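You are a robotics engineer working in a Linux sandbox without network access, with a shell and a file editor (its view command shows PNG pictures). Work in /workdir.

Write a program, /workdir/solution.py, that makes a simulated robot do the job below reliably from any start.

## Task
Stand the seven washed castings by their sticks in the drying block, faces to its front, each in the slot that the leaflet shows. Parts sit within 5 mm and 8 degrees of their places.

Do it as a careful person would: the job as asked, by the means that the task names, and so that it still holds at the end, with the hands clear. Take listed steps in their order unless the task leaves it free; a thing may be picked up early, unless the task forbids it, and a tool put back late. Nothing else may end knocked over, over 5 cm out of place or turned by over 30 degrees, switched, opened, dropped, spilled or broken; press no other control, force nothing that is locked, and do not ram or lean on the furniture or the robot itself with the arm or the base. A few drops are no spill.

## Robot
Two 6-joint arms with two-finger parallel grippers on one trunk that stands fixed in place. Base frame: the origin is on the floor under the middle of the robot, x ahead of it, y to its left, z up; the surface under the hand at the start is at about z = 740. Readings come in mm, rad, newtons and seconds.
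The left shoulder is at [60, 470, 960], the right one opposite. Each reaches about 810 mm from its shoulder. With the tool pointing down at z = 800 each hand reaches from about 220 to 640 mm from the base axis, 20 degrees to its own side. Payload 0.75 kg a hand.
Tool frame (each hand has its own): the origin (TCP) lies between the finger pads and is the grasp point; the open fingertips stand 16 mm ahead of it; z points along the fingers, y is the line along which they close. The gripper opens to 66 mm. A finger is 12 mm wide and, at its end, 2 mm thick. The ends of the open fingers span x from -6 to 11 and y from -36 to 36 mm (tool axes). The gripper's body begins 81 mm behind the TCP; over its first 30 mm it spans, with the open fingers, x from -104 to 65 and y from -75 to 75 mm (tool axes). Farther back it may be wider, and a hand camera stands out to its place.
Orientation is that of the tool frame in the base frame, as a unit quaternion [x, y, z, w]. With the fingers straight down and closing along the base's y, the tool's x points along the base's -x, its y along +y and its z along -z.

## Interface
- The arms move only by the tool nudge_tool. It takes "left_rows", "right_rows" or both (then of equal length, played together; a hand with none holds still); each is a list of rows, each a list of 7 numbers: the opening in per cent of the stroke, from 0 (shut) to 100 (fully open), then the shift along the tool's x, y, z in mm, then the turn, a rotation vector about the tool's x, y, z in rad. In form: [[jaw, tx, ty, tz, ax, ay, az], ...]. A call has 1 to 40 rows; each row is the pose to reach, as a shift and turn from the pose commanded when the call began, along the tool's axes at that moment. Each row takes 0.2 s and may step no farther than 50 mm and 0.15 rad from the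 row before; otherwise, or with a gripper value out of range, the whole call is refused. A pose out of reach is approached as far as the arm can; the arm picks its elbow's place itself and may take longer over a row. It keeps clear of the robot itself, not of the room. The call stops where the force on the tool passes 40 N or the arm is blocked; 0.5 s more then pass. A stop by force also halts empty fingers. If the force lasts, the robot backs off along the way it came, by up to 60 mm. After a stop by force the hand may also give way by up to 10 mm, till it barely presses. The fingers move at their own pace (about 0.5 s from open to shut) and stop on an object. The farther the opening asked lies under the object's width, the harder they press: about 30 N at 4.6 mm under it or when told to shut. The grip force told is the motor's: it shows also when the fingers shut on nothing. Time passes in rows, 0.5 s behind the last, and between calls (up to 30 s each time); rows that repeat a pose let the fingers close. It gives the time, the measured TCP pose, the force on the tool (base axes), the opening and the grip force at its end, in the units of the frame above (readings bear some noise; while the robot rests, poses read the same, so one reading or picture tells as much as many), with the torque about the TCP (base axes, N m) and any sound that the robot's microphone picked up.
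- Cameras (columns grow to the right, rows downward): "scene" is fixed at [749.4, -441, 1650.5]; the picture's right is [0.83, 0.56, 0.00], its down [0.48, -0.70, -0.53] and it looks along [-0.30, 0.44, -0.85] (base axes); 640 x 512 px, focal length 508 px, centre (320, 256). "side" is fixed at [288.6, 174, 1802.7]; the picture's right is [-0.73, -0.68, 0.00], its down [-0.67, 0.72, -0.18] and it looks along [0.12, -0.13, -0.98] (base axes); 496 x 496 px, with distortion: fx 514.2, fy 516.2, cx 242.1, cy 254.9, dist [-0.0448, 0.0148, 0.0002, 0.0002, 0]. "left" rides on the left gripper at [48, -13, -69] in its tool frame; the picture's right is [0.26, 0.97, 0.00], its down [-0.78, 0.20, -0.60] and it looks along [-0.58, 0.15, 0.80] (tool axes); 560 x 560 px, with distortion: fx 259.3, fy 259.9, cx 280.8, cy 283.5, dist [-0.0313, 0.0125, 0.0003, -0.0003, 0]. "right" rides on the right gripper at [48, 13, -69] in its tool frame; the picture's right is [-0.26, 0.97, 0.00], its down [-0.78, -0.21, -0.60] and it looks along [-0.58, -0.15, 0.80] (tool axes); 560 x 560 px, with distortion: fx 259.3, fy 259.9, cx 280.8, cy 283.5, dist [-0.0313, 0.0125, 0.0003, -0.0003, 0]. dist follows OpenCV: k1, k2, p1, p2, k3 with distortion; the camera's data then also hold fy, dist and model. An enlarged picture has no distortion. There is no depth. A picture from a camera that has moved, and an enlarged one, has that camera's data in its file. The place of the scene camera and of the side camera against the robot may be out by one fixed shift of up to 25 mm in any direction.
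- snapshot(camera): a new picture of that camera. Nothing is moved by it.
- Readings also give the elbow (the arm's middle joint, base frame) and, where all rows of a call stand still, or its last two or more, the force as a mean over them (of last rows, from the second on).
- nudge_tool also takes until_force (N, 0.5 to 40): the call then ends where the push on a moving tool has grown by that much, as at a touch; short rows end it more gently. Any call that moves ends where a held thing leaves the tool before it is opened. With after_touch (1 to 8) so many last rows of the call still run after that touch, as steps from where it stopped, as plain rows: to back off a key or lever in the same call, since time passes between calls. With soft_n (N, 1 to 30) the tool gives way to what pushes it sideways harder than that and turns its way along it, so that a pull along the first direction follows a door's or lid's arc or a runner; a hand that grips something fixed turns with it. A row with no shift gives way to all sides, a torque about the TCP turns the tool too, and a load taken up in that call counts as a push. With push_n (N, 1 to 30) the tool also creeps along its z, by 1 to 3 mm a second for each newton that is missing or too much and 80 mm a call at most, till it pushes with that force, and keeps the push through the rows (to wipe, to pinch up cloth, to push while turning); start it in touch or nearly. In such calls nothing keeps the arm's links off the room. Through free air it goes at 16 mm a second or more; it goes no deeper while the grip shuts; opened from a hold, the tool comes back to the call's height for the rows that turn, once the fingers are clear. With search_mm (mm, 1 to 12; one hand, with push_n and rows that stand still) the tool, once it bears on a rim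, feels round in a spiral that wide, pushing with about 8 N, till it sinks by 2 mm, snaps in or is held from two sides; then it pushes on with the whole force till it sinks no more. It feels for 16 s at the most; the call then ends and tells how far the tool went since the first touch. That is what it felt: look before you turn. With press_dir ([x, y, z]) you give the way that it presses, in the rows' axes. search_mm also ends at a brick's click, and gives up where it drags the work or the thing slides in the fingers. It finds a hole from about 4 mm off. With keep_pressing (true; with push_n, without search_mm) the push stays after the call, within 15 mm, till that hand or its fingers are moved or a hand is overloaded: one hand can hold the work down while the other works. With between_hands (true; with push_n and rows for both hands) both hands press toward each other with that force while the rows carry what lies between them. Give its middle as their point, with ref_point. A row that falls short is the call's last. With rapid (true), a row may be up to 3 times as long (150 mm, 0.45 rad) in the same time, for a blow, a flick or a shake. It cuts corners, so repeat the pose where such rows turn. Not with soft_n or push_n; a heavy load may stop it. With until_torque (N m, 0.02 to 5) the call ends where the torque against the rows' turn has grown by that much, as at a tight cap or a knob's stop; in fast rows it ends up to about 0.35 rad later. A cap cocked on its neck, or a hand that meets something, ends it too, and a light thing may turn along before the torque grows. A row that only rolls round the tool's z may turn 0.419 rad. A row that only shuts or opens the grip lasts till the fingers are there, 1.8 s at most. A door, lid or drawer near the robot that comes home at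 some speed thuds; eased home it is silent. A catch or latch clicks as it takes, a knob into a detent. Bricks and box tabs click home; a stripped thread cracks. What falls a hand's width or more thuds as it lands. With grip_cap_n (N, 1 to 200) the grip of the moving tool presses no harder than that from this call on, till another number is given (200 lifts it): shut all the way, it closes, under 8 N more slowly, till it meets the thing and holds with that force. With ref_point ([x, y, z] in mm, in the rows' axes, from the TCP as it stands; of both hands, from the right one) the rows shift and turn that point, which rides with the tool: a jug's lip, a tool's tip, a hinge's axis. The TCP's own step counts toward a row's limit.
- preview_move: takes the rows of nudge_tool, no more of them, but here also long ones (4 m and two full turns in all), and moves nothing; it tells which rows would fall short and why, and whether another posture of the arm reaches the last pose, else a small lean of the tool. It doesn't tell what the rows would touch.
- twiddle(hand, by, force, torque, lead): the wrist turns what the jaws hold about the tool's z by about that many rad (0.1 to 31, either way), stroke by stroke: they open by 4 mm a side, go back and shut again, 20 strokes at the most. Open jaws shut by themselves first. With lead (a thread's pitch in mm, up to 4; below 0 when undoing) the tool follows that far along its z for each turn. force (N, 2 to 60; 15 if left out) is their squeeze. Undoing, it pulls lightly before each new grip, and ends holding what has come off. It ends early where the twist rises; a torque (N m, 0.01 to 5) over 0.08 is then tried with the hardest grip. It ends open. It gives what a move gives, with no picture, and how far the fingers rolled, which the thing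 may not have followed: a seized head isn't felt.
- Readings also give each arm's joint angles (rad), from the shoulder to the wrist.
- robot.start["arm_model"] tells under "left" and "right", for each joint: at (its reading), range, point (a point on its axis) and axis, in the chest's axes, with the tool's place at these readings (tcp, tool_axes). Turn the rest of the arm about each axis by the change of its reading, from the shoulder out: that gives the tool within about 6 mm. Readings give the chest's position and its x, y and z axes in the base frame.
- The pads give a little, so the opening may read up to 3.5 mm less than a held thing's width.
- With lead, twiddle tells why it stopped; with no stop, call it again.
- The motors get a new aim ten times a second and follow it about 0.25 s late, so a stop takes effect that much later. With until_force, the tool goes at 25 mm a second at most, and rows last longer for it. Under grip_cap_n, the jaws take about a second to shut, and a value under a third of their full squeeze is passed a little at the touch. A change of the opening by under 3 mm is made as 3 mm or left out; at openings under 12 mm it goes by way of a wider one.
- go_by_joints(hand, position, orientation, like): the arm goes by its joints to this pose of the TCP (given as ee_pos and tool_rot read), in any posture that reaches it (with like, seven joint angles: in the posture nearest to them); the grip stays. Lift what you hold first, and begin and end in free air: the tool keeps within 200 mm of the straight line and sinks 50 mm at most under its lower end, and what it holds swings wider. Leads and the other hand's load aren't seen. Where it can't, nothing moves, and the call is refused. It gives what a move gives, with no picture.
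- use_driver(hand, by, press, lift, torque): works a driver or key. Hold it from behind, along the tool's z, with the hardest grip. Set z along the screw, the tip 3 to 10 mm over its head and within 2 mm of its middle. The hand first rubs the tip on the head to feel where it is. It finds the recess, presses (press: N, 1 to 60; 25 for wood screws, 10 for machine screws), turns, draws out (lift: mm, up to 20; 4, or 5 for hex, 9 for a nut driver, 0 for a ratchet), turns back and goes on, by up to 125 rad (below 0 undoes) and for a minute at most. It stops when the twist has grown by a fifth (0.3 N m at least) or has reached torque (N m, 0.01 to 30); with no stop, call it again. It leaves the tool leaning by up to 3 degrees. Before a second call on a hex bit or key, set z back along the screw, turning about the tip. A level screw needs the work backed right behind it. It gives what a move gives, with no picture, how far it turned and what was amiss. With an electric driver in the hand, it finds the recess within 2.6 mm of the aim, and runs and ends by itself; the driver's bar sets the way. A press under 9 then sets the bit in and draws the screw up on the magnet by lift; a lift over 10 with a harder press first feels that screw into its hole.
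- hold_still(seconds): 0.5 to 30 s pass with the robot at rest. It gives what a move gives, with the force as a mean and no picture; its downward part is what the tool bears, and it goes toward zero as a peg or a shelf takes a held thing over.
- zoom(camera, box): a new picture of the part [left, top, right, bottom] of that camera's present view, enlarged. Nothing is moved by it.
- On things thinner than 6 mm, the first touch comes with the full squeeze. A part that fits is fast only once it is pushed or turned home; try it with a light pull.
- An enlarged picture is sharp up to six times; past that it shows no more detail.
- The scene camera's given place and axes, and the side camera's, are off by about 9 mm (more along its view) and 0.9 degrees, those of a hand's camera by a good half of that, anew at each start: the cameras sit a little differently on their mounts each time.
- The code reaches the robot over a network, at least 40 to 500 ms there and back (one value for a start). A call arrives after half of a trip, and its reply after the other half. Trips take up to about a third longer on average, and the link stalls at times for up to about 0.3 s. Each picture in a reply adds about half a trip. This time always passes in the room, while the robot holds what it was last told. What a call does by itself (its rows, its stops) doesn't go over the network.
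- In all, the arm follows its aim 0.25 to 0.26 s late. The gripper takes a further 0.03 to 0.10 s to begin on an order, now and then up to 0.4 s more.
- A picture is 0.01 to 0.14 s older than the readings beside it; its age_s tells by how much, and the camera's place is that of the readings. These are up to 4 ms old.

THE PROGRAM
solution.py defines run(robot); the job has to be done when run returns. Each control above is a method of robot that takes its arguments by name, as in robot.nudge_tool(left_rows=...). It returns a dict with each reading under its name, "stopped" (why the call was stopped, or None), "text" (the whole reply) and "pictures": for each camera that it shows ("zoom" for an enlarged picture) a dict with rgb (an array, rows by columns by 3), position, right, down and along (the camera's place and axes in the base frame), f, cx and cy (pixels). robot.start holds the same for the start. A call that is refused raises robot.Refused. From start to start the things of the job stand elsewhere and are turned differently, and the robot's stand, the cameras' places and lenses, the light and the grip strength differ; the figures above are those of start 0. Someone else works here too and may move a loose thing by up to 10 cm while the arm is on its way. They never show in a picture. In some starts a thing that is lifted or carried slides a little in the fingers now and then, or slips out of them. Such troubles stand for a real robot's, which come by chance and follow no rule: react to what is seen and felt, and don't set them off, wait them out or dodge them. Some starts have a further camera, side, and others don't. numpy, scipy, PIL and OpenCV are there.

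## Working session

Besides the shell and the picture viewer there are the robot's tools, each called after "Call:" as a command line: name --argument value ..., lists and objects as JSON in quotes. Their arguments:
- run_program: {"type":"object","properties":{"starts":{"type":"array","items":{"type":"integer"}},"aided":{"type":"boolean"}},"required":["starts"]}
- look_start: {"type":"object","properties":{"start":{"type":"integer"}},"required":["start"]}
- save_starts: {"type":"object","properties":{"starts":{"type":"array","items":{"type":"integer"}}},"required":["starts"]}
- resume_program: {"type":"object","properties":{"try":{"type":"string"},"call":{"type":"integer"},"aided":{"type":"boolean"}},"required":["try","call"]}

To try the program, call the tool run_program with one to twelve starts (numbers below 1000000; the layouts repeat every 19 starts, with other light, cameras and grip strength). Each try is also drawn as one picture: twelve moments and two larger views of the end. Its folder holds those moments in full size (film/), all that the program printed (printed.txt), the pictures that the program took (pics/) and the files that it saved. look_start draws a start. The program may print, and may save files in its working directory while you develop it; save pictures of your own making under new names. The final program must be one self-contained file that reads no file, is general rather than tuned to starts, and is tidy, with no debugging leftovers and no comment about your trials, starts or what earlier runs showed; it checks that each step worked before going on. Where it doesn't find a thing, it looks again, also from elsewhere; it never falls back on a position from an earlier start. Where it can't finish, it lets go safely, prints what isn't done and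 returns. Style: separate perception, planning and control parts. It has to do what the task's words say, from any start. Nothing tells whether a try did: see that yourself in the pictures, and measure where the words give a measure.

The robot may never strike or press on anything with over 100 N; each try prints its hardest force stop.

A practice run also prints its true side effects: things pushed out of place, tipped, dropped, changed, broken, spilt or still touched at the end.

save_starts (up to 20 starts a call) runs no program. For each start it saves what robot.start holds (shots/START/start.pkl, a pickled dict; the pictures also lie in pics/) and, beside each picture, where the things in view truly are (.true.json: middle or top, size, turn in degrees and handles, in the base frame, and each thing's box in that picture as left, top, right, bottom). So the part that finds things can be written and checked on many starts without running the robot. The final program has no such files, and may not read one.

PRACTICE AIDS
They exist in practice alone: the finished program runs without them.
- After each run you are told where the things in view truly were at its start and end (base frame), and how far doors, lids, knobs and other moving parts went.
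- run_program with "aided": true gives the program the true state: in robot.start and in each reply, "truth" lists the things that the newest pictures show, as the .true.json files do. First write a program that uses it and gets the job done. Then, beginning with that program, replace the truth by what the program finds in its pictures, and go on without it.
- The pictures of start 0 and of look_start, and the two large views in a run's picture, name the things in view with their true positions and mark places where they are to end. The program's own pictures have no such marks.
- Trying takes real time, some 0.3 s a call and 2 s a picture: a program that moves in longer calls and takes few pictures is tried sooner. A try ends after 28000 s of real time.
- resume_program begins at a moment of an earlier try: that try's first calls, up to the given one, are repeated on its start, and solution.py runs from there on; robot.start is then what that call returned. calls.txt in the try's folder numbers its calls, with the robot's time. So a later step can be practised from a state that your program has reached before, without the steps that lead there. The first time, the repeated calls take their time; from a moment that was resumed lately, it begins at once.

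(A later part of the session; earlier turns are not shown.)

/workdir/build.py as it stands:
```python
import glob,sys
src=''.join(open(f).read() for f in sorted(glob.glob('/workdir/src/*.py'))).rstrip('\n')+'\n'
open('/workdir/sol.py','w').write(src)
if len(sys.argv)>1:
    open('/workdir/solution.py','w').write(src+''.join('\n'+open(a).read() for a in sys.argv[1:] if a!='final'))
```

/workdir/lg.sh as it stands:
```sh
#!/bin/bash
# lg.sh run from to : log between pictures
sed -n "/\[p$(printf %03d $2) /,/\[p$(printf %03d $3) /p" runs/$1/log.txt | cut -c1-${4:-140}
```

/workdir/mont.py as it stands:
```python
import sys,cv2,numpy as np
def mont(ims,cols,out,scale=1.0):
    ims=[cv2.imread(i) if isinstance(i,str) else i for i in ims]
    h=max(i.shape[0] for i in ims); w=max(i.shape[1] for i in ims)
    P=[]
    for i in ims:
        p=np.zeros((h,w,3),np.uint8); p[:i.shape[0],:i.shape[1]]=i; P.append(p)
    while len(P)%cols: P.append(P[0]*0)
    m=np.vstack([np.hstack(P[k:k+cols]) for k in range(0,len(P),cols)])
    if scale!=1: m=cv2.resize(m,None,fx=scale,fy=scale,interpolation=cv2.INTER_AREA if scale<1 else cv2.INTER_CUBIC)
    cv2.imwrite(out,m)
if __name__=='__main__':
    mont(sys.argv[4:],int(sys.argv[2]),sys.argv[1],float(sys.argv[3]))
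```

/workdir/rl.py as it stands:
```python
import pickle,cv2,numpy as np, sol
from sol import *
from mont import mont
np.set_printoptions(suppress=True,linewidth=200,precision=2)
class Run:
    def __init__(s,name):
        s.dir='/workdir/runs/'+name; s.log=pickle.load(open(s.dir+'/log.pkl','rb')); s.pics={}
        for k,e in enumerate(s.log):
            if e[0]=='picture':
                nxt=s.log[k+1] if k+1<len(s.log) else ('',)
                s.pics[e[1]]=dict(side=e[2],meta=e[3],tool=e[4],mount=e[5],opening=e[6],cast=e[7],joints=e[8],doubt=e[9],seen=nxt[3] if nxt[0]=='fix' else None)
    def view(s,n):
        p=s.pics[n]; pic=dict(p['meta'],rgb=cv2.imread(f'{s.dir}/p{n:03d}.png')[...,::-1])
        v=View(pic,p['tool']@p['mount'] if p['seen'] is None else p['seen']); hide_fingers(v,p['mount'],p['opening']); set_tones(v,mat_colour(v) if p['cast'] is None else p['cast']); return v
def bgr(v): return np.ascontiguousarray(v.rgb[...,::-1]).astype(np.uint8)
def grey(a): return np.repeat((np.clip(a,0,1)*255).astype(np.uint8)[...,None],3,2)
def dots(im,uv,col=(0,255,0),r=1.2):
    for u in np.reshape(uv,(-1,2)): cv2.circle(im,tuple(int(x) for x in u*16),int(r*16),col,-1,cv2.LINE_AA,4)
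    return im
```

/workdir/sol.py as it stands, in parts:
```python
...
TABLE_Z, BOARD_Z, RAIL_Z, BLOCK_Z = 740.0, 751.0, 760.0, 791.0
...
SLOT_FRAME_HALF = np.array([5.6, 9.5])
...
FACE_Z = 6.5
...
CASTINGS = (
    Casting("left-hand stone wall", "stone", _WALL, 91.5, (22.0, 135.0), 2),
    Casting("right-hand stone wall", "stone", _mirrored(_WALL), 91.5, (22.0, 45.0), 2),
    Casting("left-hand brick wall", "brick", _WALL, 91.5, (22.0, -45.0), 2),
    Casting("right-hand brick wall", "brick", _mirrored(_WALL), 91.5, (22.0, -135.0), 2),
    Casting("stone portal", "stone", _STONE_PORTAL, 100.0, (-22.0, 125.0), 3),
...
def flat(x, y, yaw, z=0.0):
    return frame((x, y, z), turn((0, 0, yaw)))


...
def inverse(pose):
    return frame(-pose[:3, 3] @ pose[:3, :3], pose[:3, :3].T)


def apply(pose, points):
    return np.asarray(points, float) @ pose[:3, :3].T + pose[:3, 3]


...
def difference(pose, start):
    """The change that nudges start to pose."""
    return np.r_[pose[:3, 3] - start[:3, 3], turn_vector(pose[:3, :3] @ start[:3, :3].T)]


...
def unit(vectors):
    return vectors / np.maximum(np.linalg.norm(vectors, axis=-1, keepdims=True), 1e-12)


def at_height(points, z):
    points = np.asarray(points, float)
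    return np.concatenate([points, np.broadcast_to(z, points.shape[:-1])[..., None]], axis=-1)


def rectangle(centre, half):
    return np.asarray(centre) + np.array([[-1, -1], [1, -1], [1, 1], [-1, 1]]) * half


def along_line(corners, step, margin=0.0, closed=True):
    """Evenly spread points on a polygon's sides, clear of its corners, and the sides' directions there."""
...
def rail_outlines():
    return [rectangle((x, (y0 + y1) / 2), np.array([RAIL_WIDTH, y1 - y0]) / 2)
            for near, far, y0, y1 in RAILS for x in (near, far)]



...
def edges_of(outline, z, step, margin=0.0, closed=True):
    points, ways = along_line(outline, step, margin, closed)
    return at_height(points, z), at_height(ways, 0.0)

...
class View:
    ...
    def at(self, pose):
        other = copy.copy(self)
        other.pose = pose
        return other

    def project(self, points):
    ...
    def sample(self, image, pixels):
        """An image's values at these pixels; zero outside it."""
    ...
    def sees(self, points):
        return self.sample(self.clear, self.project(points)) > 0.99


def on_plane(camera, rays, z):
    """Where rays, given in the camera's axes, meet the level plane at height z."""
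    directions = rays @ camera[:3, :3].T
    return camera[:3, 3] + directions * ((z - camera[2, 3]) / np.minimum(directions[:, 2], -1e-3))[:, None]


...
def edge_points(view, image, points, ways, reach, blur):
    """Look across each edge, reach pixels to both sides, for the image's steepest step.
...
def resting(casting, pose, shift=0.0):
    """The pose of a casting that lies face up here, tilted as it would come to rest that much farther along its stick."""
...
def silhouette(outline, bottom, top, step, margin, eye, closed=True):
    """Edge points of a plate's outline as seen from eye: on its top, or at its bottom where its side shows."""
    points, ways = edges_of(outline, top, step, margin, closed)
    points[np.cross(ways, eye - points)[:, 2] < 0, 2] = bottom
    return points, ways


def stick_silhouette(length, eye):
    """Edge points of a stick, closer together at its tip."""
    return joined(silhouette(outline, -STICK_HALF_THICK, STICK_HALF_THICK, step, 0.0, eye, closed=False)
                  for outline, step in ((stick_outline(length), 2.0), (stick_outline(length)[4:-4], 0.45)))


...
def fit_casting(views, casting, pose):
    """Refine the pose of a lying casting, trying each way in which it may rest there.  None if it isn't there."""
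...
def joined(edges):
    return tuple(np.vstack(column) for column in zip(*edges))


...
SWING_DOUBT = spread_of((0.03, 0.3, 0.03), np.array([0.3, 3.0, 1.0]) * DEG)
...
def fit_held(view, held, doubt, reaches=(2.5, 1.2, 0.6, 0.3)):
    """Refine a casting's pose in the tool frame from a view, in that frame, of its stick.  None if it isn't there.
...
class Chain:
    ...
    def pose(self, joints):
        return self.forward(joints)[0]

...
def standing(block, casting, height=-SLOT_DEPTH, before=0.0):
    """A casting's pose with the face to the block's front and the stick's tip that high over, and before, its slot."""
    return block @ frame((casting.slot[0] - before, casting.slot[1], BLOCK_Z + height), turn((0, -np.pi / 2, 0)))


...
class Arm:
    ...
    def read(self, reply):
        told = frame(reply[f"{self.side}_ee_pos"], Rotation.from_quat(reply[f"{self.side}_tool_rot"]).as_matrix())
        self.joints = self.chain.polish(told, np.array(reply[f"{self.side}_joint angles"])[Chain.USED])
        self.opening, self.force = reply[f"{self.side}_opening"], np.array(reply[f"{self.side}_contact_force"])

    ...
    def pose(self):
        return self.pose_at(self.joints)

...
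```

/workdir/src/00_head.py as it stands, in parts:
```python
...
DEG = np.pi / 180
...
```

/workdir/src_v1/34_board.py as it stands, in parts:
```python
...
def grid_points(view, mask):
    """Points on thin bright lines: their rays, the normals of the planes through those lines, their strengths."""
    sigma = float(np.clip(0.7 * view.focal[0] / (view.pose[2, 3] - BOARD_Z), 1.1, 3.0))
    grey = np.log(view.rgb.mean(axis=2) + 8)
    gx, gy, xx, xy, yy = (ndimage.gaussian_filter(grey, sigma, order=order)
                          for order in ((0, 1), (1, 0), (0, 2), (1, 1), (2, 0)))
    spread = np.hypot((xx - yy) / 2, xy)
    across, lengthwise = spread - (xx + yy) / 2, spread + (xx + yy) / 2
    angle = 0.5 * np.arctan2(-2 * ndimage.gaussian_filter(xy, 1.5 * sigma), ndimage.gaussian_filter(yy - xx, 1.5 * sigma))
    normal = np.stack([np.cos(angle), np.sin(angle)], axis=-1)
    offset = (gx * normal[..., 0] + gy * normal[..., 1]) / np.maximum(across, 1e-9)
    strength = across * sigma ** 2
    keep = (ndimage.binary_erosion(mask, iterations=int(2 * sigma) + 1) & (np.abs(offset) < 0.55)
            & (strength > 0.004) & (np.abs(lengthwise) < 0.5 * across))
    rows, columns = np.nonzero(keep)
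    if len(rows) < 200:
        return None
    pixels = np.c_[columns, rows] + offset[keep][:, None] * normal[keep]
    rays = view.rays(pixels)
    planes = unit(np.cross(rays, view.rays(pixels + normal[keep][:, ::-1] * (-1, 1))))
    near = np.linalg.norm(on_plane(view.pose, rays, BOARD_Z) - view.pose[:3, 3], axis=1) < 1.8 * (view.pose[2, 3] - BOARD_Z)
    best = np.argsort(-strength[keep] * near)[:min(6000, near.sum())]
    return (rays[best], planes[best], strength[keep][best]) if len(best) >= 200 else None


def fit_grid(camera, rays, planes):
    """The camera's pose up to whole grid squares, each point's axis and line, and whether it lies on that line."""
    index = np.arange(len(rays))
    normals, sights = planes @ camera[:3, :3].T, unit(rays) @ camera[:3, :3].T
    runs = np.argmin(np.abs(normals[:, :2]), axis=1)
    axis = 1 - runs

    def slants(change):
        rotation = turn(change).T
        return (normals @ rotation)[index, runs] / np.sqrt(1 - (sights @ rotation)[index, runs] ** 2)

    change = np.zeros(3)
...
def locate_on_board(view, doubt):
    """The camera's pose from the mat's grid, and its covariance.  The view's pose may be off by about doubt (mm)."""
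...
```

View /workdir/v/o.png

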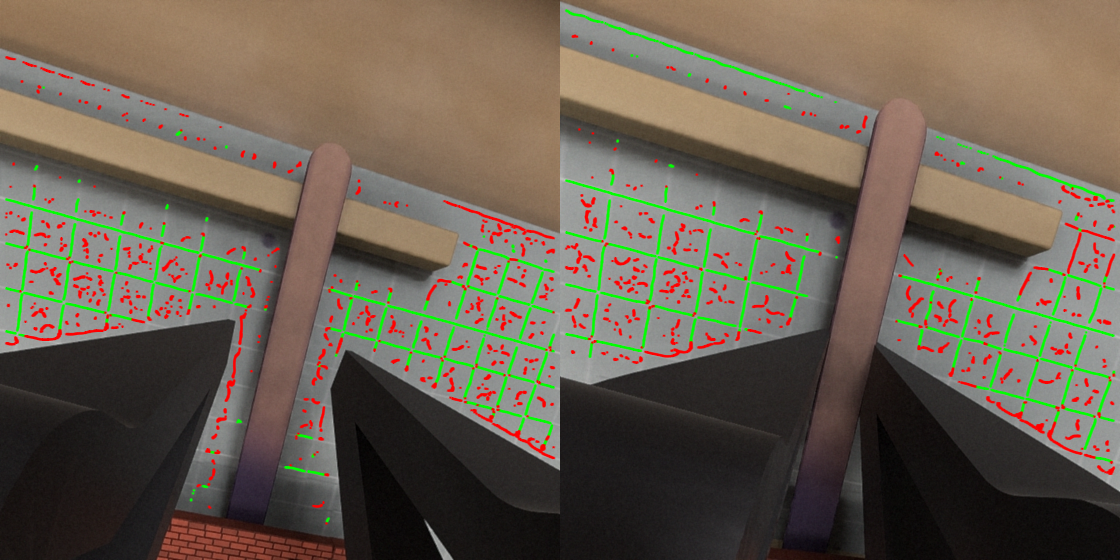

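```bash
cd /workdir && ./lg.sh 013_start4 39 49 150 | grep "slot miss\|bow\|held\|learn\|stall"; python - <<'E'
import cv2
from mont import mont
mont([cv2.resize(cv2.imread(f'runs/013_start4/p0{n}.png')[40:130,270:380],None,fx=3.5,fy=3.5,interpolation=cv2.INTER_CUBIC)*2 for n in (40,42,44,46,48)],3,'v/o.png')
E
```

```text
held [ 0.    0.06 -0.   -0.21 -0.13 -0.24  0.06] [1. 1.]
learn left [ 0.19  0.25  0.15 -0.11 -0.11 -0.1 ] 0 [0.46 1.47 0.63 0.41 0.24 0.69]
slot miss [-0.05 -0.69] 3.8 [ 0.31 -0.15 -0.08]
bow -1.3
bow -1.2
bow -2.3
EVENT stall
held [ 0.    0.01 -0.   -0.19 -0.01 -0.11  0.07] [1. 1.]
learn left [-0.38  0.11 -0.35 -0.06 -0.09 -0.08] 0 [0.46 1.49 0.64 0.42 0.24 0.68]
slot miss [0.61 0.51] 3.6 [ 0.07  0.26 -0.35]
slot miss [-1.54 -0.27] 5.2 [ 0.16 -0.13  0.22]
slot miss [-0.76 -0.09] 3.5 [-0.08 -0.16 -0.04]
slot miss [ 0.08 -0.16] 4.6 [ 0.12 -0.14  0.08]
bow -2.7
bow -3.5
bow -4.5
EVENT stall
held [ 0.    0.   -0.   -0.11  0.86 -0.22  0.09] [1. 1.]
learn left [-0.19  0.64  0.01 -0.14 -0.08 -0.19] 0 [0.46 1.45 0.65 0.42 0.23 0.68]
slot miss [0.78 1.73] 4.6 [ 0.04  0.04 -0.34]
slot miss [ 1.08 -0.96] 5.3 [-0.03  0.12  0.05]
slot miss [-0.01 -2.16] 8.3 [0.62 0.4  0.04]
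slot miss [ 0.63 -0.28] 4.0 [ 0.3  -0.26 -0.04]
slot miss [-1.02 -0.9 ] 3.0 [ 0.02 -0.12 -0.07]
slot miss [-0.3   0.74] 5.1 [ 0.12  0.05 -0.03]
bow -1.7
bow -1.8
bow -1.7
EVENT stall
held [ 0.   -0.   -0.   -0.11  0.07  0.09  0.09] [1. 1.]
learn left [-0.29  0.77 -0.1  -0.13 -0.01 -0.25] 0 [0.5  1.53 0.64 0.43 0.24 0.74]
slot miss [0.44 0.79] 5.4 [-0.36  0.02 -0.19]
bow 0.1
bow -1.8
bow -1.8
EVENT stall
held [ 0.   -0.   -0.   -0.1  -0.03  0.    0.08] [0.97 1.  ]
learn left [-0.21  0.33  0.21 -0.16 -0.01 -0.24] 0 [0.48 1.45 0.68 0.43 0.23 0.66]
slot miss [0.79 1.57] 5.1 [-0.31  0.4  -0.09]
slot miss [-0.36 -0.38] 3.8 [-0.24 -0.17  0.1 ]
bow -1.8
bow -1.8
bow -1.4
EVENT stall
```

View /workdir/v/o.png

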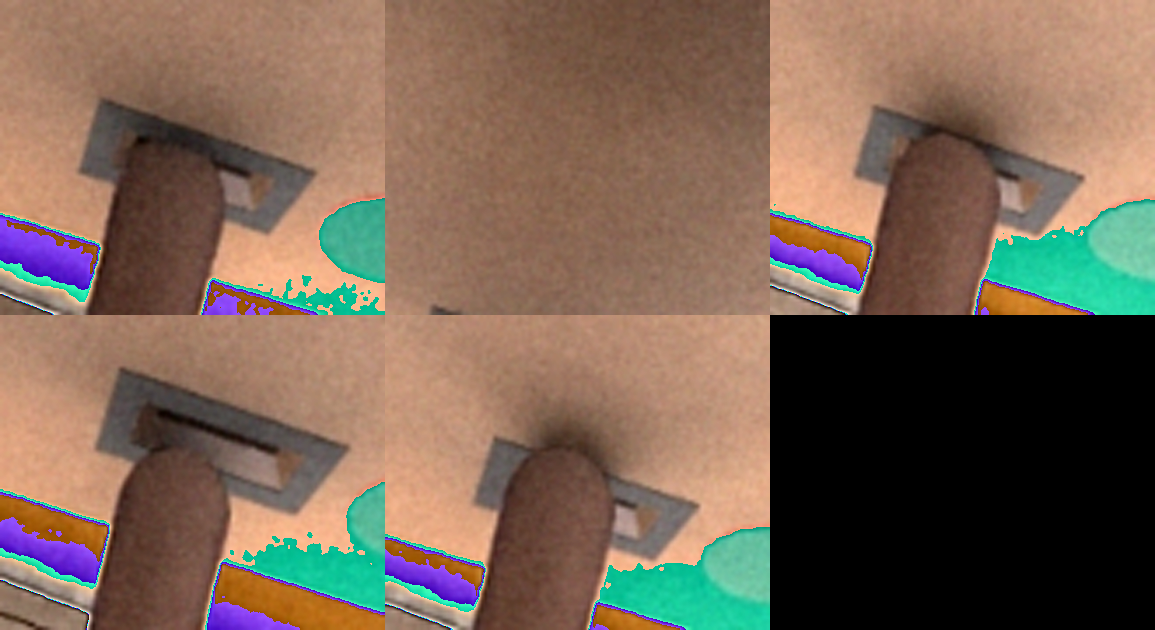

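```bash
cd /workdir && cat > t7.py <<'E'
from rl import *
import sys
R=Run(sys.argv[1]); c=CASTINGS[int(sys.argv[2])]; ims=[]
block=flat(68,0,0)
held=None
for e in R.log:
    if e[0]=='keep' and e[1]=='held': held=e[2]
    if e[0]=='picture' and str(e[1]) in sys.argv[3:]:
        n=e[1]; v=R.view(n); p=R.pics[n]
        h=fit_held(v.at(p['mount']),held,SWING_DOUBT); h=held if h is None else h
        tool=v.pose@inverse(p['mount']); P=tool@h
        print(n,'tip',P[:3,3],'slot',standing(block,c,0)[:3,3],'camera',v.pose[:3,3])
        uv=v.project(apply(standing(block,c,0),[(0,0,0)]))[0]; s=3 if v.focal[0]>400 else 6; o=np.clip(uv-np.array([280,200])/s,0,None).astype(int)
        im=cv2.resize(np.clip(bgr(v)[o[1]:o[1]+560//s,o[0]:o[0]+560//s]*1.6,0,255).astype(np.uint8),None,fx=s,fy=s,interpolation=cv2.INTER_CUBIC)
        pr=lambda X:(v.project(X)-o+.5)*s-.5
        dots(im,pr(apply(P,stick_silhouette(40,apply(inverse(P),v.pose[:3,3]))[0])),(0,0,255))
        for half in (SLOT_FRAME_HALF,np.array([2.75,6.75])): dots(im,pr(apply(block,at_height(along_line(rectangle(c.slot,half),.7)[0],BLOCK_Z+.2))))
        dots(im,pr(np.r_[P[:2,3],BLOCK_Z][None]),(255,255,0),3)
        ims.append(im)
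mont(ims,min(3,len(ims)),'v/o.png',1 if len(ims)<3 else .8)
E
python build.py && python t7.py 013_start4 2 39 40
```

```text
39 tip [ 90.49 -45.64 800.97] slot [ 90. -45. 791.] camera [  1.9  -57.17 850.89]
40 tip [ 89.81 -46.18 788.77] slot [ 90. -45. 791.] camera [  3.31 -58.53 838.28]
```

View /workdir/v/o.png

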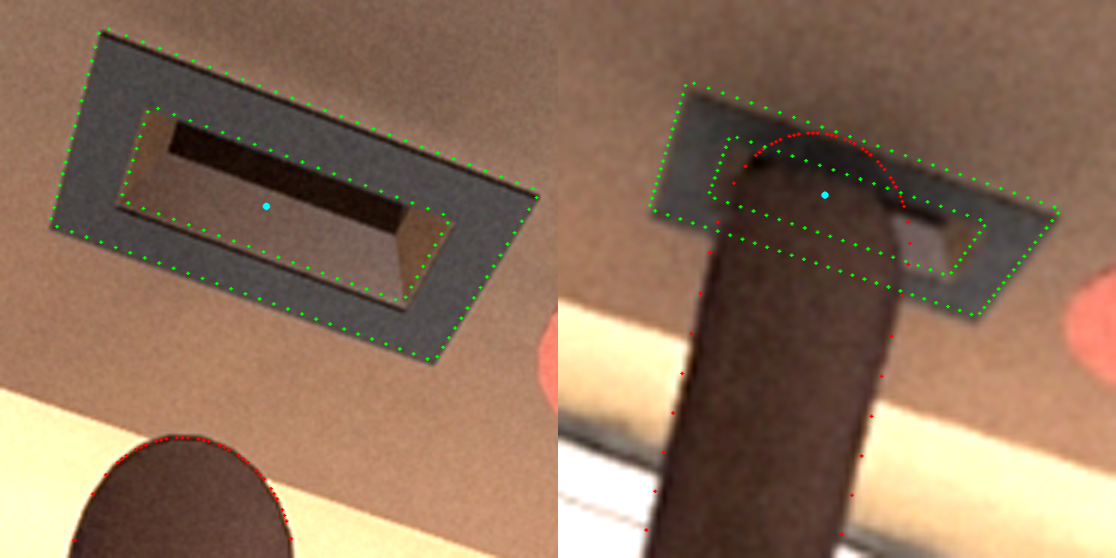

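```bash
cd /workdir && ./lg.sh 013_start4 41 42 150 | tail -12; grep "slot miss\|^bow\|^sink\|stall\|^held\|pick miss\|^stand\|^shaft" runs/013_start1/log.txt | head -70 | cut -c1-100
```

```text
  t=173.9 left tcp [ 85.6 -45.6 837. ] o 9.0 F [-0.8, 3.2, 1.9] e [ 0  4  8  7  3 -6]  
      miss [ 0 -2 -3 -4  1 -3] turn [ 0 11  1 -4 -4 16]
sink -12.0 [-1.06  0.68] [-0.03  0.32  0.14]
  t=176.2 left tcp [ 86.  -45.8 831. ] o 9.0 F [-3.4, 3.7, 6.2] e [ 0 -3 15  0  4 -6]  
      miss [ 0 -8  0 -9  3 -3] turn [ 0 11 -2 -1 -3  9]
sink -18.0 [-1.82  0.96] [0.04 0.66 0.14]
  t=178.4 left tcp [ 86.2 -45.4 829.3] o 9.0 F [-3.3, 6.6, 7.2] e [ 0 -3 11 -5  6 -2]  
      miss [ 0 -8 -3 -4  5  0] turn [ 0  8 -1  5 -2  4]
sink -19.7 [-1.81  0.88] [ 0.38  0.51 -0.19]
  t=179.5 left tcp [ 86.1 -45.1 829. ] o 9.0 F [-2.8, 3.8, -0.8] e [ 1 29  9  7  0 -1]  
EVENT stall
  [p042 left f=259 tcp [ 85.9 -45.4 829.6]]
pick miss [0.44 0.61 1.31] [ 0.18 -0.02 -0.16]
pick miss [ 0.23 -0.61 -0.77] [-0.09  0.2  -0.35]
held [-0.1   0.2  -0.    0.01 -0.   -0.83 -0.05] [0.97 0.93]
held [-0.   -0.14  0.    0.02  1.83  0.47  0.06] [0.94 1.  ]
held [ 0.    0.02 -0.    0.08 -0.43  0.05 -0.02] [0.87 1.  ]
held [-0.    0.02  0.    0.09 -0.19  0.07 -0.  ] [0.94 1.  ]
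slot miss [-0.42  0.97] 5.2 [-0.14 -0.    0.03]
bow -1.5
bow -4.2
sink -13.0 [-1.18  1.  ] [0.12 0.44 0.06]
sink -23.8 [-1.02  0.21] [-0.11  0.29  0.17]
shaft [ 0.    0.02  0.21  0.01  0.41 -0.01] [0.81]
standing [ 0.4  -0.08  0.28 -0.16 -3.11  1.69] [1.   0.93]
pick miss [-0.82  0.97 -0.58] [-0.22  0.25 -0.01]
held [-0.1   0.34 -0.   -0.02  0.    0.26  0.  ] [0.88 1.  ]
held [ 0.   -0.25 -0.   -0.   -0.28 -0.29  0.1 ] [0.97 0.74]
held [ 0.   -0.02 -0.   -0.08  3.69 -0.1   0.02] [0.72 1.  ]
held [ 0.    0.02  0.   -0.    3.87 -0.07  0.06] [1. 1.]
slot miss [-1.02  0.07] 5.2 [0.12 0.02 0.08]
slot miss [-0.31  0.79] 4.1 [-0.13  0.28  0.04]
bow 0.8
bow -1.5
bow -2.7
EVENT stall
held [ 0.    0.03 -0.   -0.02 -0.03  0.04  0.07] [1. 1.]
slot miss [0.33 1.7 ] 5.7 [-0.33 -0.01 -0.39]
slot miss [-0.34 -1.15] 3.9 [ 0.27 -0.11  0.16]
bow -2.3
bow -3.8
sink -14.9 [-0.43  0.79] [-0.24 -0.09  0.09]
sink -25.1 [-0.34  0.28] [-0.15  0.01  0.15]
shaft [0.   0.12 0.84 0.04 0.51 0.19] [0.94]
standing [ 0.42  0.07  0.01 -0.43 -3.46  0.78] [1.   0.95]
pick miss [-0.11 -2.78 -3.36] [-0.65  0.44 -0.28]
pick miss [-0.65  1.18  4.93] [ 0.28 -0.01 -0.43]
pick miss [1.24 1.14 0.43] [ 0.12 -0.01  0.13]
held [ 0.72  0.44 -0.    0.    0.    1.39  0.03] [1. 1.]
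pick miss [ 0.69 -0.33  0.71] [-0.01 -0.32 -0.34]
pick miss [-0.81 -0.36  0.23] [-0.14  0.18  0.06]
held [-0.02 -0.68 -0.    0.   -0.    0.16 -0.13] [0.73 0.82]
held [ 0.04  0.11  0.   -0.05  0.75  0.03 -0.04] [0.98 1.  ]
pick miss [-1.2  -2.69 -5.96] [-0.36  0.52  0.18]
pick miss [-1.89 -0.31 -3.31] [-0.37  0.29 -0.17]
pick miss [-1.15  0.42 -4.96] [-0.28  0.51  0.07]
pick miss [-0.47 -0.51 -3.57] [-0.23  0.03  0.02]
pick miss [-0.5  -0.96 -5.14] [-0.43  0.18  0.07]
pick miss [-4.11 -3.35 -8.37] [-0.72  1.03 -0.08]
pick miss [ 0.86 -1.14 -5.62] [-0.7   0.32 -0.09]
pick miss [-2.91 -3.81 -9.44] [-0.81  0.79  0.16]
```

```bash
cd /workdir && grep -n "MOVE\|EVENT\|lay down\|lay miss\|fit casting\|match left-hand brick" runs/013_start1/log.txt | sed -n 1,60p | cut -c1-150
```

```text
66:match left-hand brick wall 0.79 [-112.29  124.71] 0
67:MOVE 3 right 50 21 None
74:fit casting [-112.9   20.1  761. ] [ 0.   0.  -0.1] [array([0.86, 0.85]), array([0.9 , 0.87])]
79:fit casting [-112.9   20.1  761. ] [ 0.   0.  -0.1] [array([0.83, 0.75]), array([0.88, 0.7 ])]
142:MOVE 1 right 50 25 None
149:fit casting [ -56.6 -405.   761. ] [ 0.   0.  -0.1] [array([0.19, 0.93])]
154:fit casting [ -56.6 -405.   761. ] [ 0.   0.  -0.1] [array([0.42, 0.96])]
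203:EVENT stall
244:MOVE 2 right 34 -10 [ -52. -400.]
251:fit casting [-112.9  125.   761. ] [ 0.  -0.   0.1] [array([0.42, 0.98]), array([0.27, 0.65])]
256:fit casting [-112.9  124.9  761. ] [-0.  -0.   0.1] [array([0.37, 0.99]), array([0.23, 0.6 ])]
282:EVENT the right arm was stopped: stopped in row 7 (right hand): the held thing left the tool; the commanded pose is now the measured one
329:match left-hand brick wall 0.75 [-140.29  116.71] 4
330:MOVE 2 left 58 -10 [-114.73   21.62]
337:fit casting [-143.1  118.4  775.1] [-13.9   5.5   4.9] [array([0.41, 0.98]), array([0.1 , 0.99])]
342:fit casting [-143.2  118.4  776.5] [-14.3   8.4   5.3] [array([0.43, 0.49]), array([0.12, 0.49])]
351:EVENT the fingers missed the left-hand brick wall's stick
398:match left-hand brick wall 0.73 [-138.29  112.71] 4
399:MOVE 2 left 58 -10 [-114.73   21.62]
406:fit casting [-141.9  114.1  775.5] [-15.5   5.8   5.9] [array([0.17, 0.93])]
411:fit casting [-138.5  111.5  771.1] [-18.2   6.    9.4] [array([0.51, 0.28])]
412:EVENT the left-hand brick wall isn't where it was
459:match left-hand brick wall 0.73 [-138.29  112.71] 4
460:MOVE 2 left 58 -10 [-114.73   21.62]
467:fit casting [-138.3  111.9  766.1] [-16.5   3.8   5.1] [array([0.81, 1.  ]), array([0.36, 1.  ])]
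472:fit casting [-138.3  111.9  765.4] [-16.5   3.5   5.1] [array([0.78, 0.99]), array([0.32, 0.99])]
491:lay down [-114.73   21.62  761.  ] -10.932097455186783 -10.932097455186783
502:lay miss [-0.08 -0.42 -3.14]
504:lay miss [-0.29  0.37 -1.54]
506:lay miss [-0.6   0.38 -0.13]
511:MOVE 2 right 50 25 None
520:fit casting [-114.    17.3  761. ] [  0.    0.  -12.2] [array([0.  , 0.75])]
525:fit casting [-113.9   17.3  761. ] [ -0.    0.  -11.1] [array([0.  , 0.41])]
526:EVENT the left-hand brick wall isn't where it was
573:match left-hand brick wall 0.78 [-112.29   18.71] -12
574:MOVE 2 right 50 25 None
581:fit casting [-113.9   17.2  761. ] [  0.   0. -12.] [array([0.  , 0.79])]
586:fit casting [-113.9   17.2  761. ] [ -0.    0.  -10.9] [array([0.1 , 0.35])]
587:EVENT the left-hand brick wall isn't where it was
634:match left-hand brick wall 0.78 [-112.29   18.71] -12
635:MOVE 2 right 50 25 None
642:fit casting [-113.9   17.4  761. ] [  0.    0.  -12.1] [array([0.06, 0.79])]
647:fit casting [-113.8   17.5  761. ] [ -0.    0.  -11.3] [array([0.1 , 0.38])]
648:EVENT the left-hand brick wall isn't where it was
695:match left-hand brick wall 0.78 [-112.29   18.71] -12
696:MOVE 2 right 50 25 None
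703:fit casting [-113.9   17.4  761. ] [  0.    0.  -12.2] [array([0.05, 0.76])]
708:fit casting [-113.8   17.4  761. ] [ -0.    0.  -11.2] [array([0.1 , 0.38])]
709:EVENT the left-hand brick wall isn't where it was
756:match left-hand brick wall 0.79 [-112.29   18.71] -12
757:MOVE 2 right 50 25 None
764:fit casting [-113.9   17.7  761. ] [  0.    0.  -12.2] [array([0.  , 0.77])]
769:fit casting [-113.8   17.7  761. ] [ -0.   -0.  -11.6] [array([0.13, 0.49])]
812:EVENT the fingers don't get down to the left-hand brick wall's stick
859:match left-hand brick wall 0.78 [-112.29   18.71] -12
860:MOVE 2 right 50 25 None
867:fit casting [-113.9   17.4  761. ] [  0.    0.  -12.2] [array([0.05, 0.75])]
872:fit casting [-113.8   17.4  761. ] [ -0.    0.  -11.2] [array([0.13, 0.4 ])]
873:EVENT the left-hand brick wall isn't where it was
920:match left-hand brick wall 0.78 [-112.29   18.71] -12
```

View /workdir/runs/013_start1/film.png

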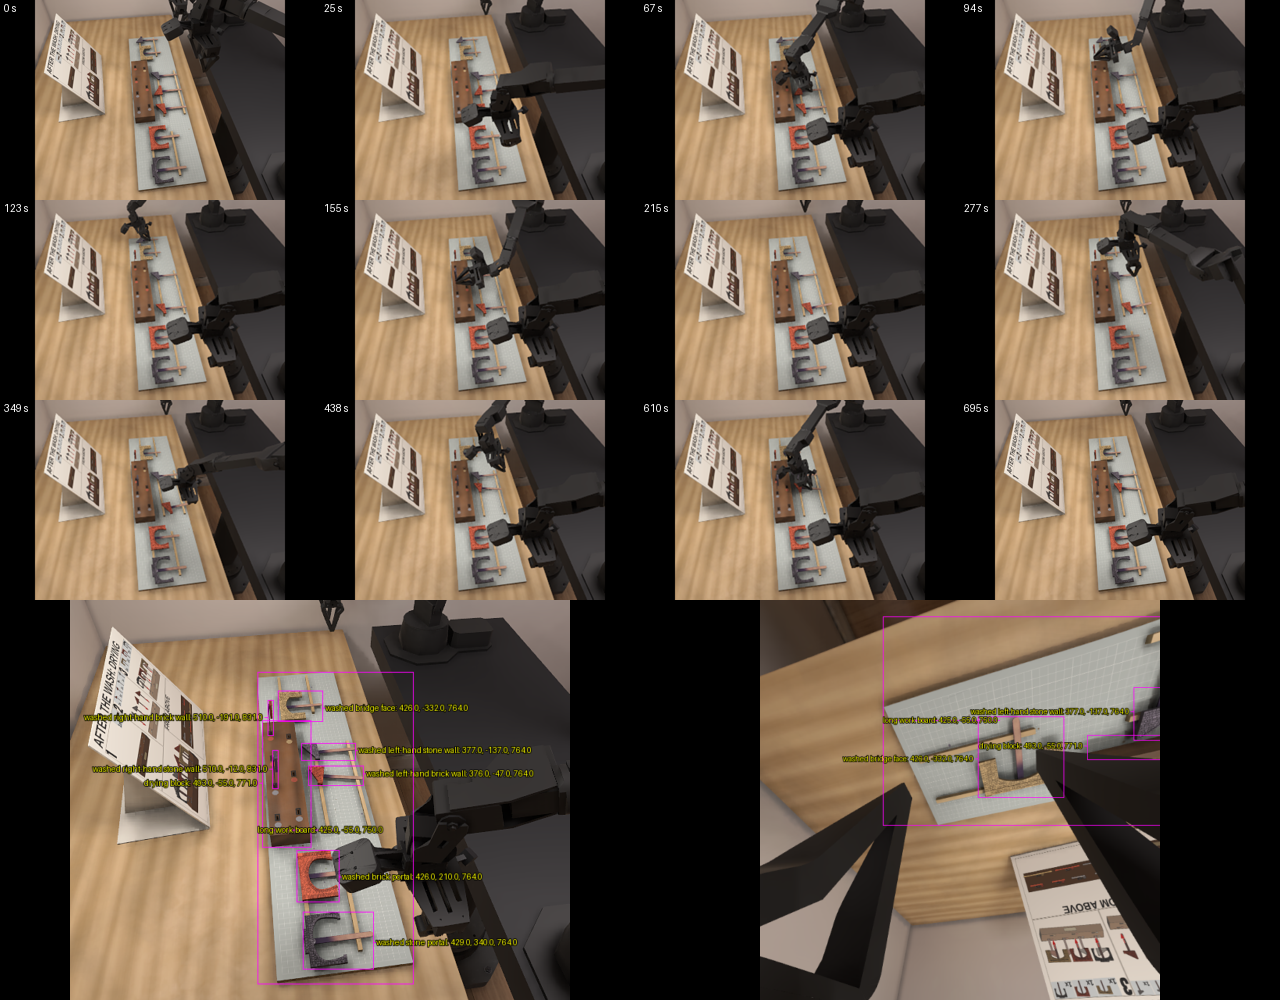

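```bash
cd /workdir && sed -n '511,526p;770,790p' runs/013_start1/log.txt | cut -c1-130; cat > t4.py <<'E'
from rl import *
import sys,sol
sol.trace=lambda *w: print('  ',*w)
R=Run(sys.argv[1]); ims=[]; c=CASTINGS[int(sys.argv[2])]; x,y,yaw=map(float,sys.argv[3:6])
for n in map(int,sys.argv[6:]):
    v=R.view(n); pose=fit_casting([v],c,resting(c,flat(x,y,yaw*DEG),-3)); im=bgr(v)
    if pose is None: pose=resting(c,flat(x,y,yaw*DEG),-3)
    eye=apply(inverse(pose),v.pose[:3,3])
    dots(im,v.project(apply(pose,silhouette(c.outline,1,FACE_Z,3,.8,eye)[0])),r=.8)
    dots(im,v.project(apply(pose,stick_silhouette(60,eye)[0])),(0,0,255),.8)
    for o in rail_outlines(): dots(im,v.project(at_height(along_line(o,3)[0],RAIL_Z)),(255,0,0),.8)
    ims.append(im)
mont(ims,2,'v/o.png',1)
E
python t4.py 013_start1 2 -114 17 -12 89 90;  cp v/o.png v/o1.png; python t4.py 013_start1 2 -141 117 4 55 56; python mont.py v/o.png 1 1 v/o1.png v/o.png
```

```text
MOVE 2 right 50 25 None
  t=386.3 left tcp [-91.5 460.6 965.2] o 23.7 F [3.8, -1.7, -0.1] e [-9 22  2  2 -2 -9]  
      miss [-11  -1  -7   5   9 -16] turn [-173  -44   12    7   54 -149]
  t=390.7 right tcp [-109.8   20.9  885.8] o 24.0 F [-4.5, -5.9, -0.7] e [ -4 -19  15   4  -8  -8]  
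      miss [  2 -12  -2  -2   6   6] turn [  32  116 -171   40   59   65]
  t=393.4 right tcp [-78.2  16.2 821.9] o 24.0 F [-4.9, -5.0, 1.2] e [  1 -21  15   9  -3  -2]  
      miss [ 10 -14  -1  -1   8   6] turn [-19  61 -33  -3 -16 -27]
  [p089 right f=419 tcp [-78.   16.  821.5]]
learn right [22.93  3.33  3.   -0.92  8.74  0.32] 86 [2.68 1.41 0.64 0.49 0.97 0.12]
fit casting [-114.    17.3  761. ] [  0.    0.  -12.2] [array([0.  , 0.75])]
  t=395.9 right tcp [-58.7   8.3 789.6] o 24.0 F [-4.9, -5.1, 1.2] e [ 0 -7 -6 13 15 -2]  
      miss [  2   0 -21   3  20   2] turn [-17  41  -5  -8 -35 -21]
  [p090 right f=419 tcp [-58.7   8.  789.4]]
learn right [ 7.92  0.45 -6.69  0.08  4.03  0.06] 35 [1.66 0.95 0.51 0.4  0.82 0.12]
fit casting [-113.9   17.3  761. ] [ -0.    0.  -11.1] [array([0.  , 0.41])]
EVENT the left-hand brick wall isn't where it was
  t=586.4 right tcp [-57.8   7.6 777.9] o 23.7 F [0.7, 1.2, 2.2] e [ -4 -16  -2  16   1  -9]  
      miss [-2 -9 -2  5  4 -5] turn [  1  13   6 -10 -15  -4]
  t=587.5 right tcp [-59.8   9.6 779.3] o 23.7 F [-1.8, -1.2, -1.7] e [ 0 16 18 10 -9 -4]  
      miss [ 3 -1  2  0  1  7] turn [  9   0 -10 -19   5  17]
  t=589.4 right tcp [-57.7   9.  775.3] o 23.7 F [-0.1, 0.4, 1.8] e [  4 -16  -6   5   1   3]  
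      miss [  2 -10  -4  -1   1   7] turn [ -9  13   9  12 -13 -17]
pick miss [-1.2  -2.69 -5.96] [-0.36  0.52  0.18]
  t=590.6 right tcp [-56.2  13.  791.5] o 23.7 F [0.2, 1.4, -2.9] e [  0  18  21  14 -14  -8]  
      miss [  1 -25   3   4  -4  -2] turn [  5  -5  -8 -13  13   7]
  t=592.9 right tcp [-57.    6.7 772.6] o 23.7 F [-2.5, -2.6, 0.6] e [  1 -12  -6   5   2  -4]  
      miss [-2 -6 -2 -1  1 -5] turn [-4 20  4  5 -5 -6]
pick miss [-1.89 -0.31 -3.31] [-0.37  0.29 -0.17]
  t=594.1 right tcp [-54.7   9.8 790.9] o 23.7 F [-0.2, -0.7, -2.9] e [ -5  18  27  13 -14 -12]  
      miss [ -4 -26   8   2  -2  -5] turn [  9  -9 -10 -13  13  19]
  t=596.3 right tcp [-57.8   6.  774.3] o 23.7 F [-0.8, -0.2, 1.8] e [  0 -23  11   3  -4  -4]  
      miss [ -1 -16  12  -3  -6  -1] turn [-1 20  2  6 -6 -4]
pick miss [-1.15  0.42 -4.96] [-0.28  0.51  0.07]
  t=598.1 right tcp [-57.8  10.3 781.3] o 23.7 F [-2.8, -3.5, -0.3] e [-2  1 18  9 -9 -9]  
      miss [ 2  0 -7 -2  5  2] turn [  7   2 -20 -10  17  12]
  t=600.1 right tcp [-58.4   6.9 772.9] o 23.7 F [-2.3, -2.4, 0.9] e [  2 -13  -5   6   1  -2]  
      miss [-1 -6  0  2  4  0] turn [ -6  10  13  11 -13 -11]
   fit casting [-112.6   17.5  761. ] [  0.    0.  -11.1] [array([0.88, 0.85])]
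   fit casting [-113.3   18.2  761. ] [  0.    0.  -11.5] [array([0.83, 0.65])]
   fit casting [-143.2  116.4  775.9] [-13.3   5.7   5.5] [array([0.32, 0.98]), array([0.07, 0.99])]
   fit casting [-139.4  116.2  765.4] [-15.7   3.8   4.2] [array([0.79, 1.  ])]
```

View /workdir/v/o.png

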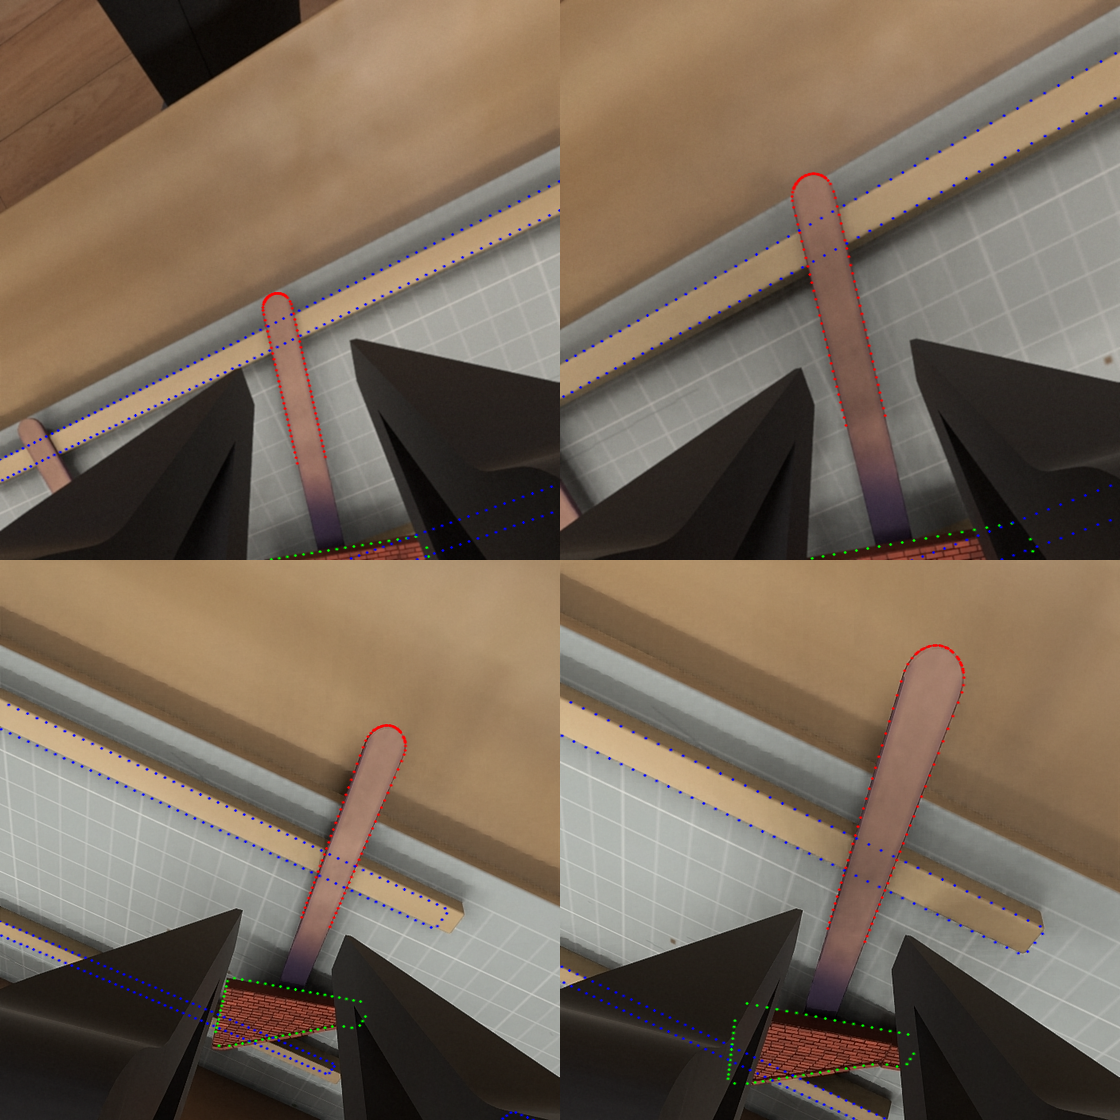

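```bash
cd /workdir && python - <<'E'
def sub(f,a,b,cnt=1):
    s=open(f).read(); assert a in s,(f,a); open(f,'w').write(s.replace(a,b,cnt))
def between(f,a,b,new):
    s=open(f).read(); i=s.index(a); j=s.index(b,i) if b else len(s); open(f,'w').write(s[:i]+new+s[j:])
f='src/34_board.py'
between(f,'    strength = across * sigma','\n\n\ndef fit_grid','''    keep = (ndimage.binary_erosion(mask, iterations=int(2 * sigma) + 1) & (np.abs(offset) < 0.55)
            & (across * sigma ** 2 > 0.004) & (np.abs(lengthwise) < 0.5 * across))
    normal = normal[keep]
    pixels, ways = np.argwhere(keep)[:, ::-1] + offset[keep][:, None] * normal, normal[:, ::-1] * (-1, 1)
    spots = pixels + sigma * (np.array([0, -3, 3])[:, None, None, None] * normal + np.arange(-4, 5, 2)[:, None, None] * ways)
    middle, *sides = np.median(view.sample(ndimage.gaussian_filter(grey, 0.7 * sigma), spots), axis=1)
    strength = middle - np.maximum(*sides)
    if (strength > 0.01).sum() < 200:
        return None
    rays = view.rays(pixels)
    planes = unit(np.cross(rays, view.rays(pixels + ways)))
    near = np.linalg.norm(on_plane(view.pose, rays, BOARD_Z) - view.pose[:3, 3], axis=1) < 1.8 * (view.pose[2, 3] - BOARD_Z)
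    strength *= near
    best = np.argsort(-strength)[:min(6000, (strength > max(0.01, 0.2 * np.percentile(strength, 90))).sum())]
    return (rays[best], planes[best], strength[best]) if len(best) >= 200 else None''')
E
cat > t8.py <<'E'
from rl import *
import sys,sol
def railmiss(v):
    P,W=joined(edges_of(o,RAIL_Z,2.0,2.0) for o in rail_outlines())
    ok=v.sees(P)&(np.abs(W[:,1])>.9)&(np.linalg.norm(P-v.pose[:3,3],axis=1)<1.6*(v.pose[2,3]-751))&(np.cross(W,v.pose[:3,3]-P)[:,2]>0)
    if ok.sum()<10: return np.nan
    P,W=P[ok],W[ok]; sc=v.focal[0]/np.median(np.linalg.norm(P-v.pose[:3,3],axis=1))
    px,nr,h=edge_points(v,v.rgb,P,W,3*sc,1.0)
    return np.median(np.abs(((px-v.project(P))*nr).sum(1)[h>8]))/sc
for name in sys.argv[1:]:
    R=Run(name); out=[]
    for n,p in R.pics.items():
        if p['seen'] is None or p['tool'][2,2]>-.6 or p['tool'][2,3]>900: continue
        v=R.view(n); old=v.pose; v=v.at(p['tool']@p['mount']); r=locate_on_board(v,4+1.5*np.sqrt(np.diag(p['doubt'])[:2].max()))
        k=[1,1,1,57.3,57.3,57.3]
        print(name,n,int(p['tool'][2,3]),'old',(difference(old,v.pose)*k)[[0,2,4]].round(1),round(railmiss(v.at(old)),2),'new',None if r is None else ((difference(r[0],v.pose)*k)[[0,2,4]].round(1),round(railmiss(v.at(r[0])),2)))
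E
python build.py && python t8.py 013_start1 013_start4 012_start2 | sed 's/np.float64//g; s/array//g'
```

```text
013_start1 19 814 old [-0.4  0.8 -0.3] 0.22 new (([1.2, 0.9, 0.3]), (0.29))
013_start1 20 782 old [ 1.2 -0.6  0.5] 0.59 new (([ 1.5, -0.6,  0.6]), (0.59))
013_start1 21 769 old [2.1 0.4 1.2] 0.39 new (([2. , 0.4, 1.1]), (0.4))
013_start1 28 813 old [-6.7 -2.1  0.7] 0.18 new (([-7. , -2. ,  0.5]), (0.18))
013_start1 29 783 old [-1.2  0.1 -0.5] 0.37 new (([-1.2,  0.1, -0.5]), (0.36))
013_start1 30 769 old [-1.1  0.6 -0.6] 0.33 new (([-1.1,  0.6, -0.6]), (0.33))
013_start1 39 817 old [-3.6 -2.2 -0.2] 0.59 new (([ 2.5, 12.2,  4.5]), (0.1))
013_start1 40 784 old [-1.1 -1.  -0.8] 0.38 new (([-0.8, -0.7, -0.5]), (0.56))
013_start1 41 769 old [-0.3 -0.3 -0.2] 0.28 new (([-1. , -0.8, -0.6]), (0.76))
013_start1 55 817 old [-0.   8.9  1.3] 0.9 new (([0.2, 9.1, 1.4]), (0.9))
013_start1 56 790 old [ 1.1 -9.1 -1.4] 0.39 new (([-0.1, -9.4, -1.9]), (0.76))
013_start1 69 818 old [-2.7  8.8  1. ] 1.04 new (([-2. ,  9.3,  1.3]), (0.98))
013_start1 70 792 old [ 1.5 -8.8 -1.3] 0.33 new (([ 0.4, -9. , -1.7]), (0.69))
013_start1 83 818 old [-2.3 -0.9 -0.4] 0.69 new (([-2.4, -1. , -0.4]), (0.74))
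013_start1 84 785 old [0.3 0.4 0.1] 0.35 new (([-1.3,  0. , -0.6]), (0.85))
013_start1 85 773 old [-0.1  0.  -0.1] 0.43 new (([-1.2, -0.2, -0.6]), (0.81))
013_start1 88 884 old [-1.9 -1.9 -0.5] 0.72 new (([-1.8, -1.8, -0.4]), (0.74))
013_start1 89 821 old [22.9  3.   8.7] 0.53 new (([22.8,  3. ,  8.7]), (0.52))
013_start1 90 789 old [ 7.9 -6.7  4. ] 0.22 new (([ 8.1, -6.7,  4.1]), (0.24))
013_start1 103 819 old [15.6  3.2  6.5] 0.23 new (([15.6,  3.2,  6.5]), (0.23))
013_start1 104 789 old [ 7.  -4.9  3.6] 0.24 new (([ 7.2, -5. ,  3.7]), (0.26))
013_start1 117 820 old [19.   2.9  7.8] 0.43 new (([18.9,  2.9,  7.7]), (0.42))
013_start1 118 789 old [ 5.9 -5.5  3.3] 0.22 new (([ 5.9, -5.5,  3.3]), (0.21))
013_start1 131 823 old [19.6  1.9  7.9] 0.44 new (([19.3,  2. ,  7.8]), (0.42))
013_start1 132 790 old [ 6.2 -5.3  3.3] 0.25 new (([ 6.6, -5.4,  3.5]), (0.29))
013_start1 145 821 old [19.2  2.5  7.9] 0.43 new (([19. ,  2.5,  7.8]), (0.41))
013_start1 146 791 old [ 6.2 -5.1  3.3] 0.26 new (([ 6.7, -5.2,  3.5]), (0.29))
013_start1 159 823 old [19.1  1.9  7.7] 0.43 new (([19.1,  1.9,  7.8]), (0.41))
013_start1 160 794 old [ 7.  -6.1  3.5] 0.29 new (([ 7.3, -6.1,  3.7]), (0.31))
013_start4 20 783 old [ 0.8 -0.1  0.3] 0.49 new (([0.1, 0. , 0. ]), (0.49))
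013_start4 34 783 old [ 0.6 -0.1  0.3] 0.46 new (([ 0.2, -0.1,  0.1]), (0.45))
013_start4 35 768 old [ 7.7 -1.1  4.4] 0.17 new (([ 6.2, -0.6,  3.5]), (0.13))
012_start2 19 813 old [-1.1 -0.  -0.3] 0.26 new (([-0.2,  0.1,  0. ]), (0.29))
012_start2 33 812 old [-2.  -0.4 -0.7] 0.24 new (([-0.3, -0.1,  0. ]), (0.25))
012_start2 34 783 old [ 1.6 -0.5  0.5] 0.64 new (([12.3,  2. ,  5.8]), (1.01))
```

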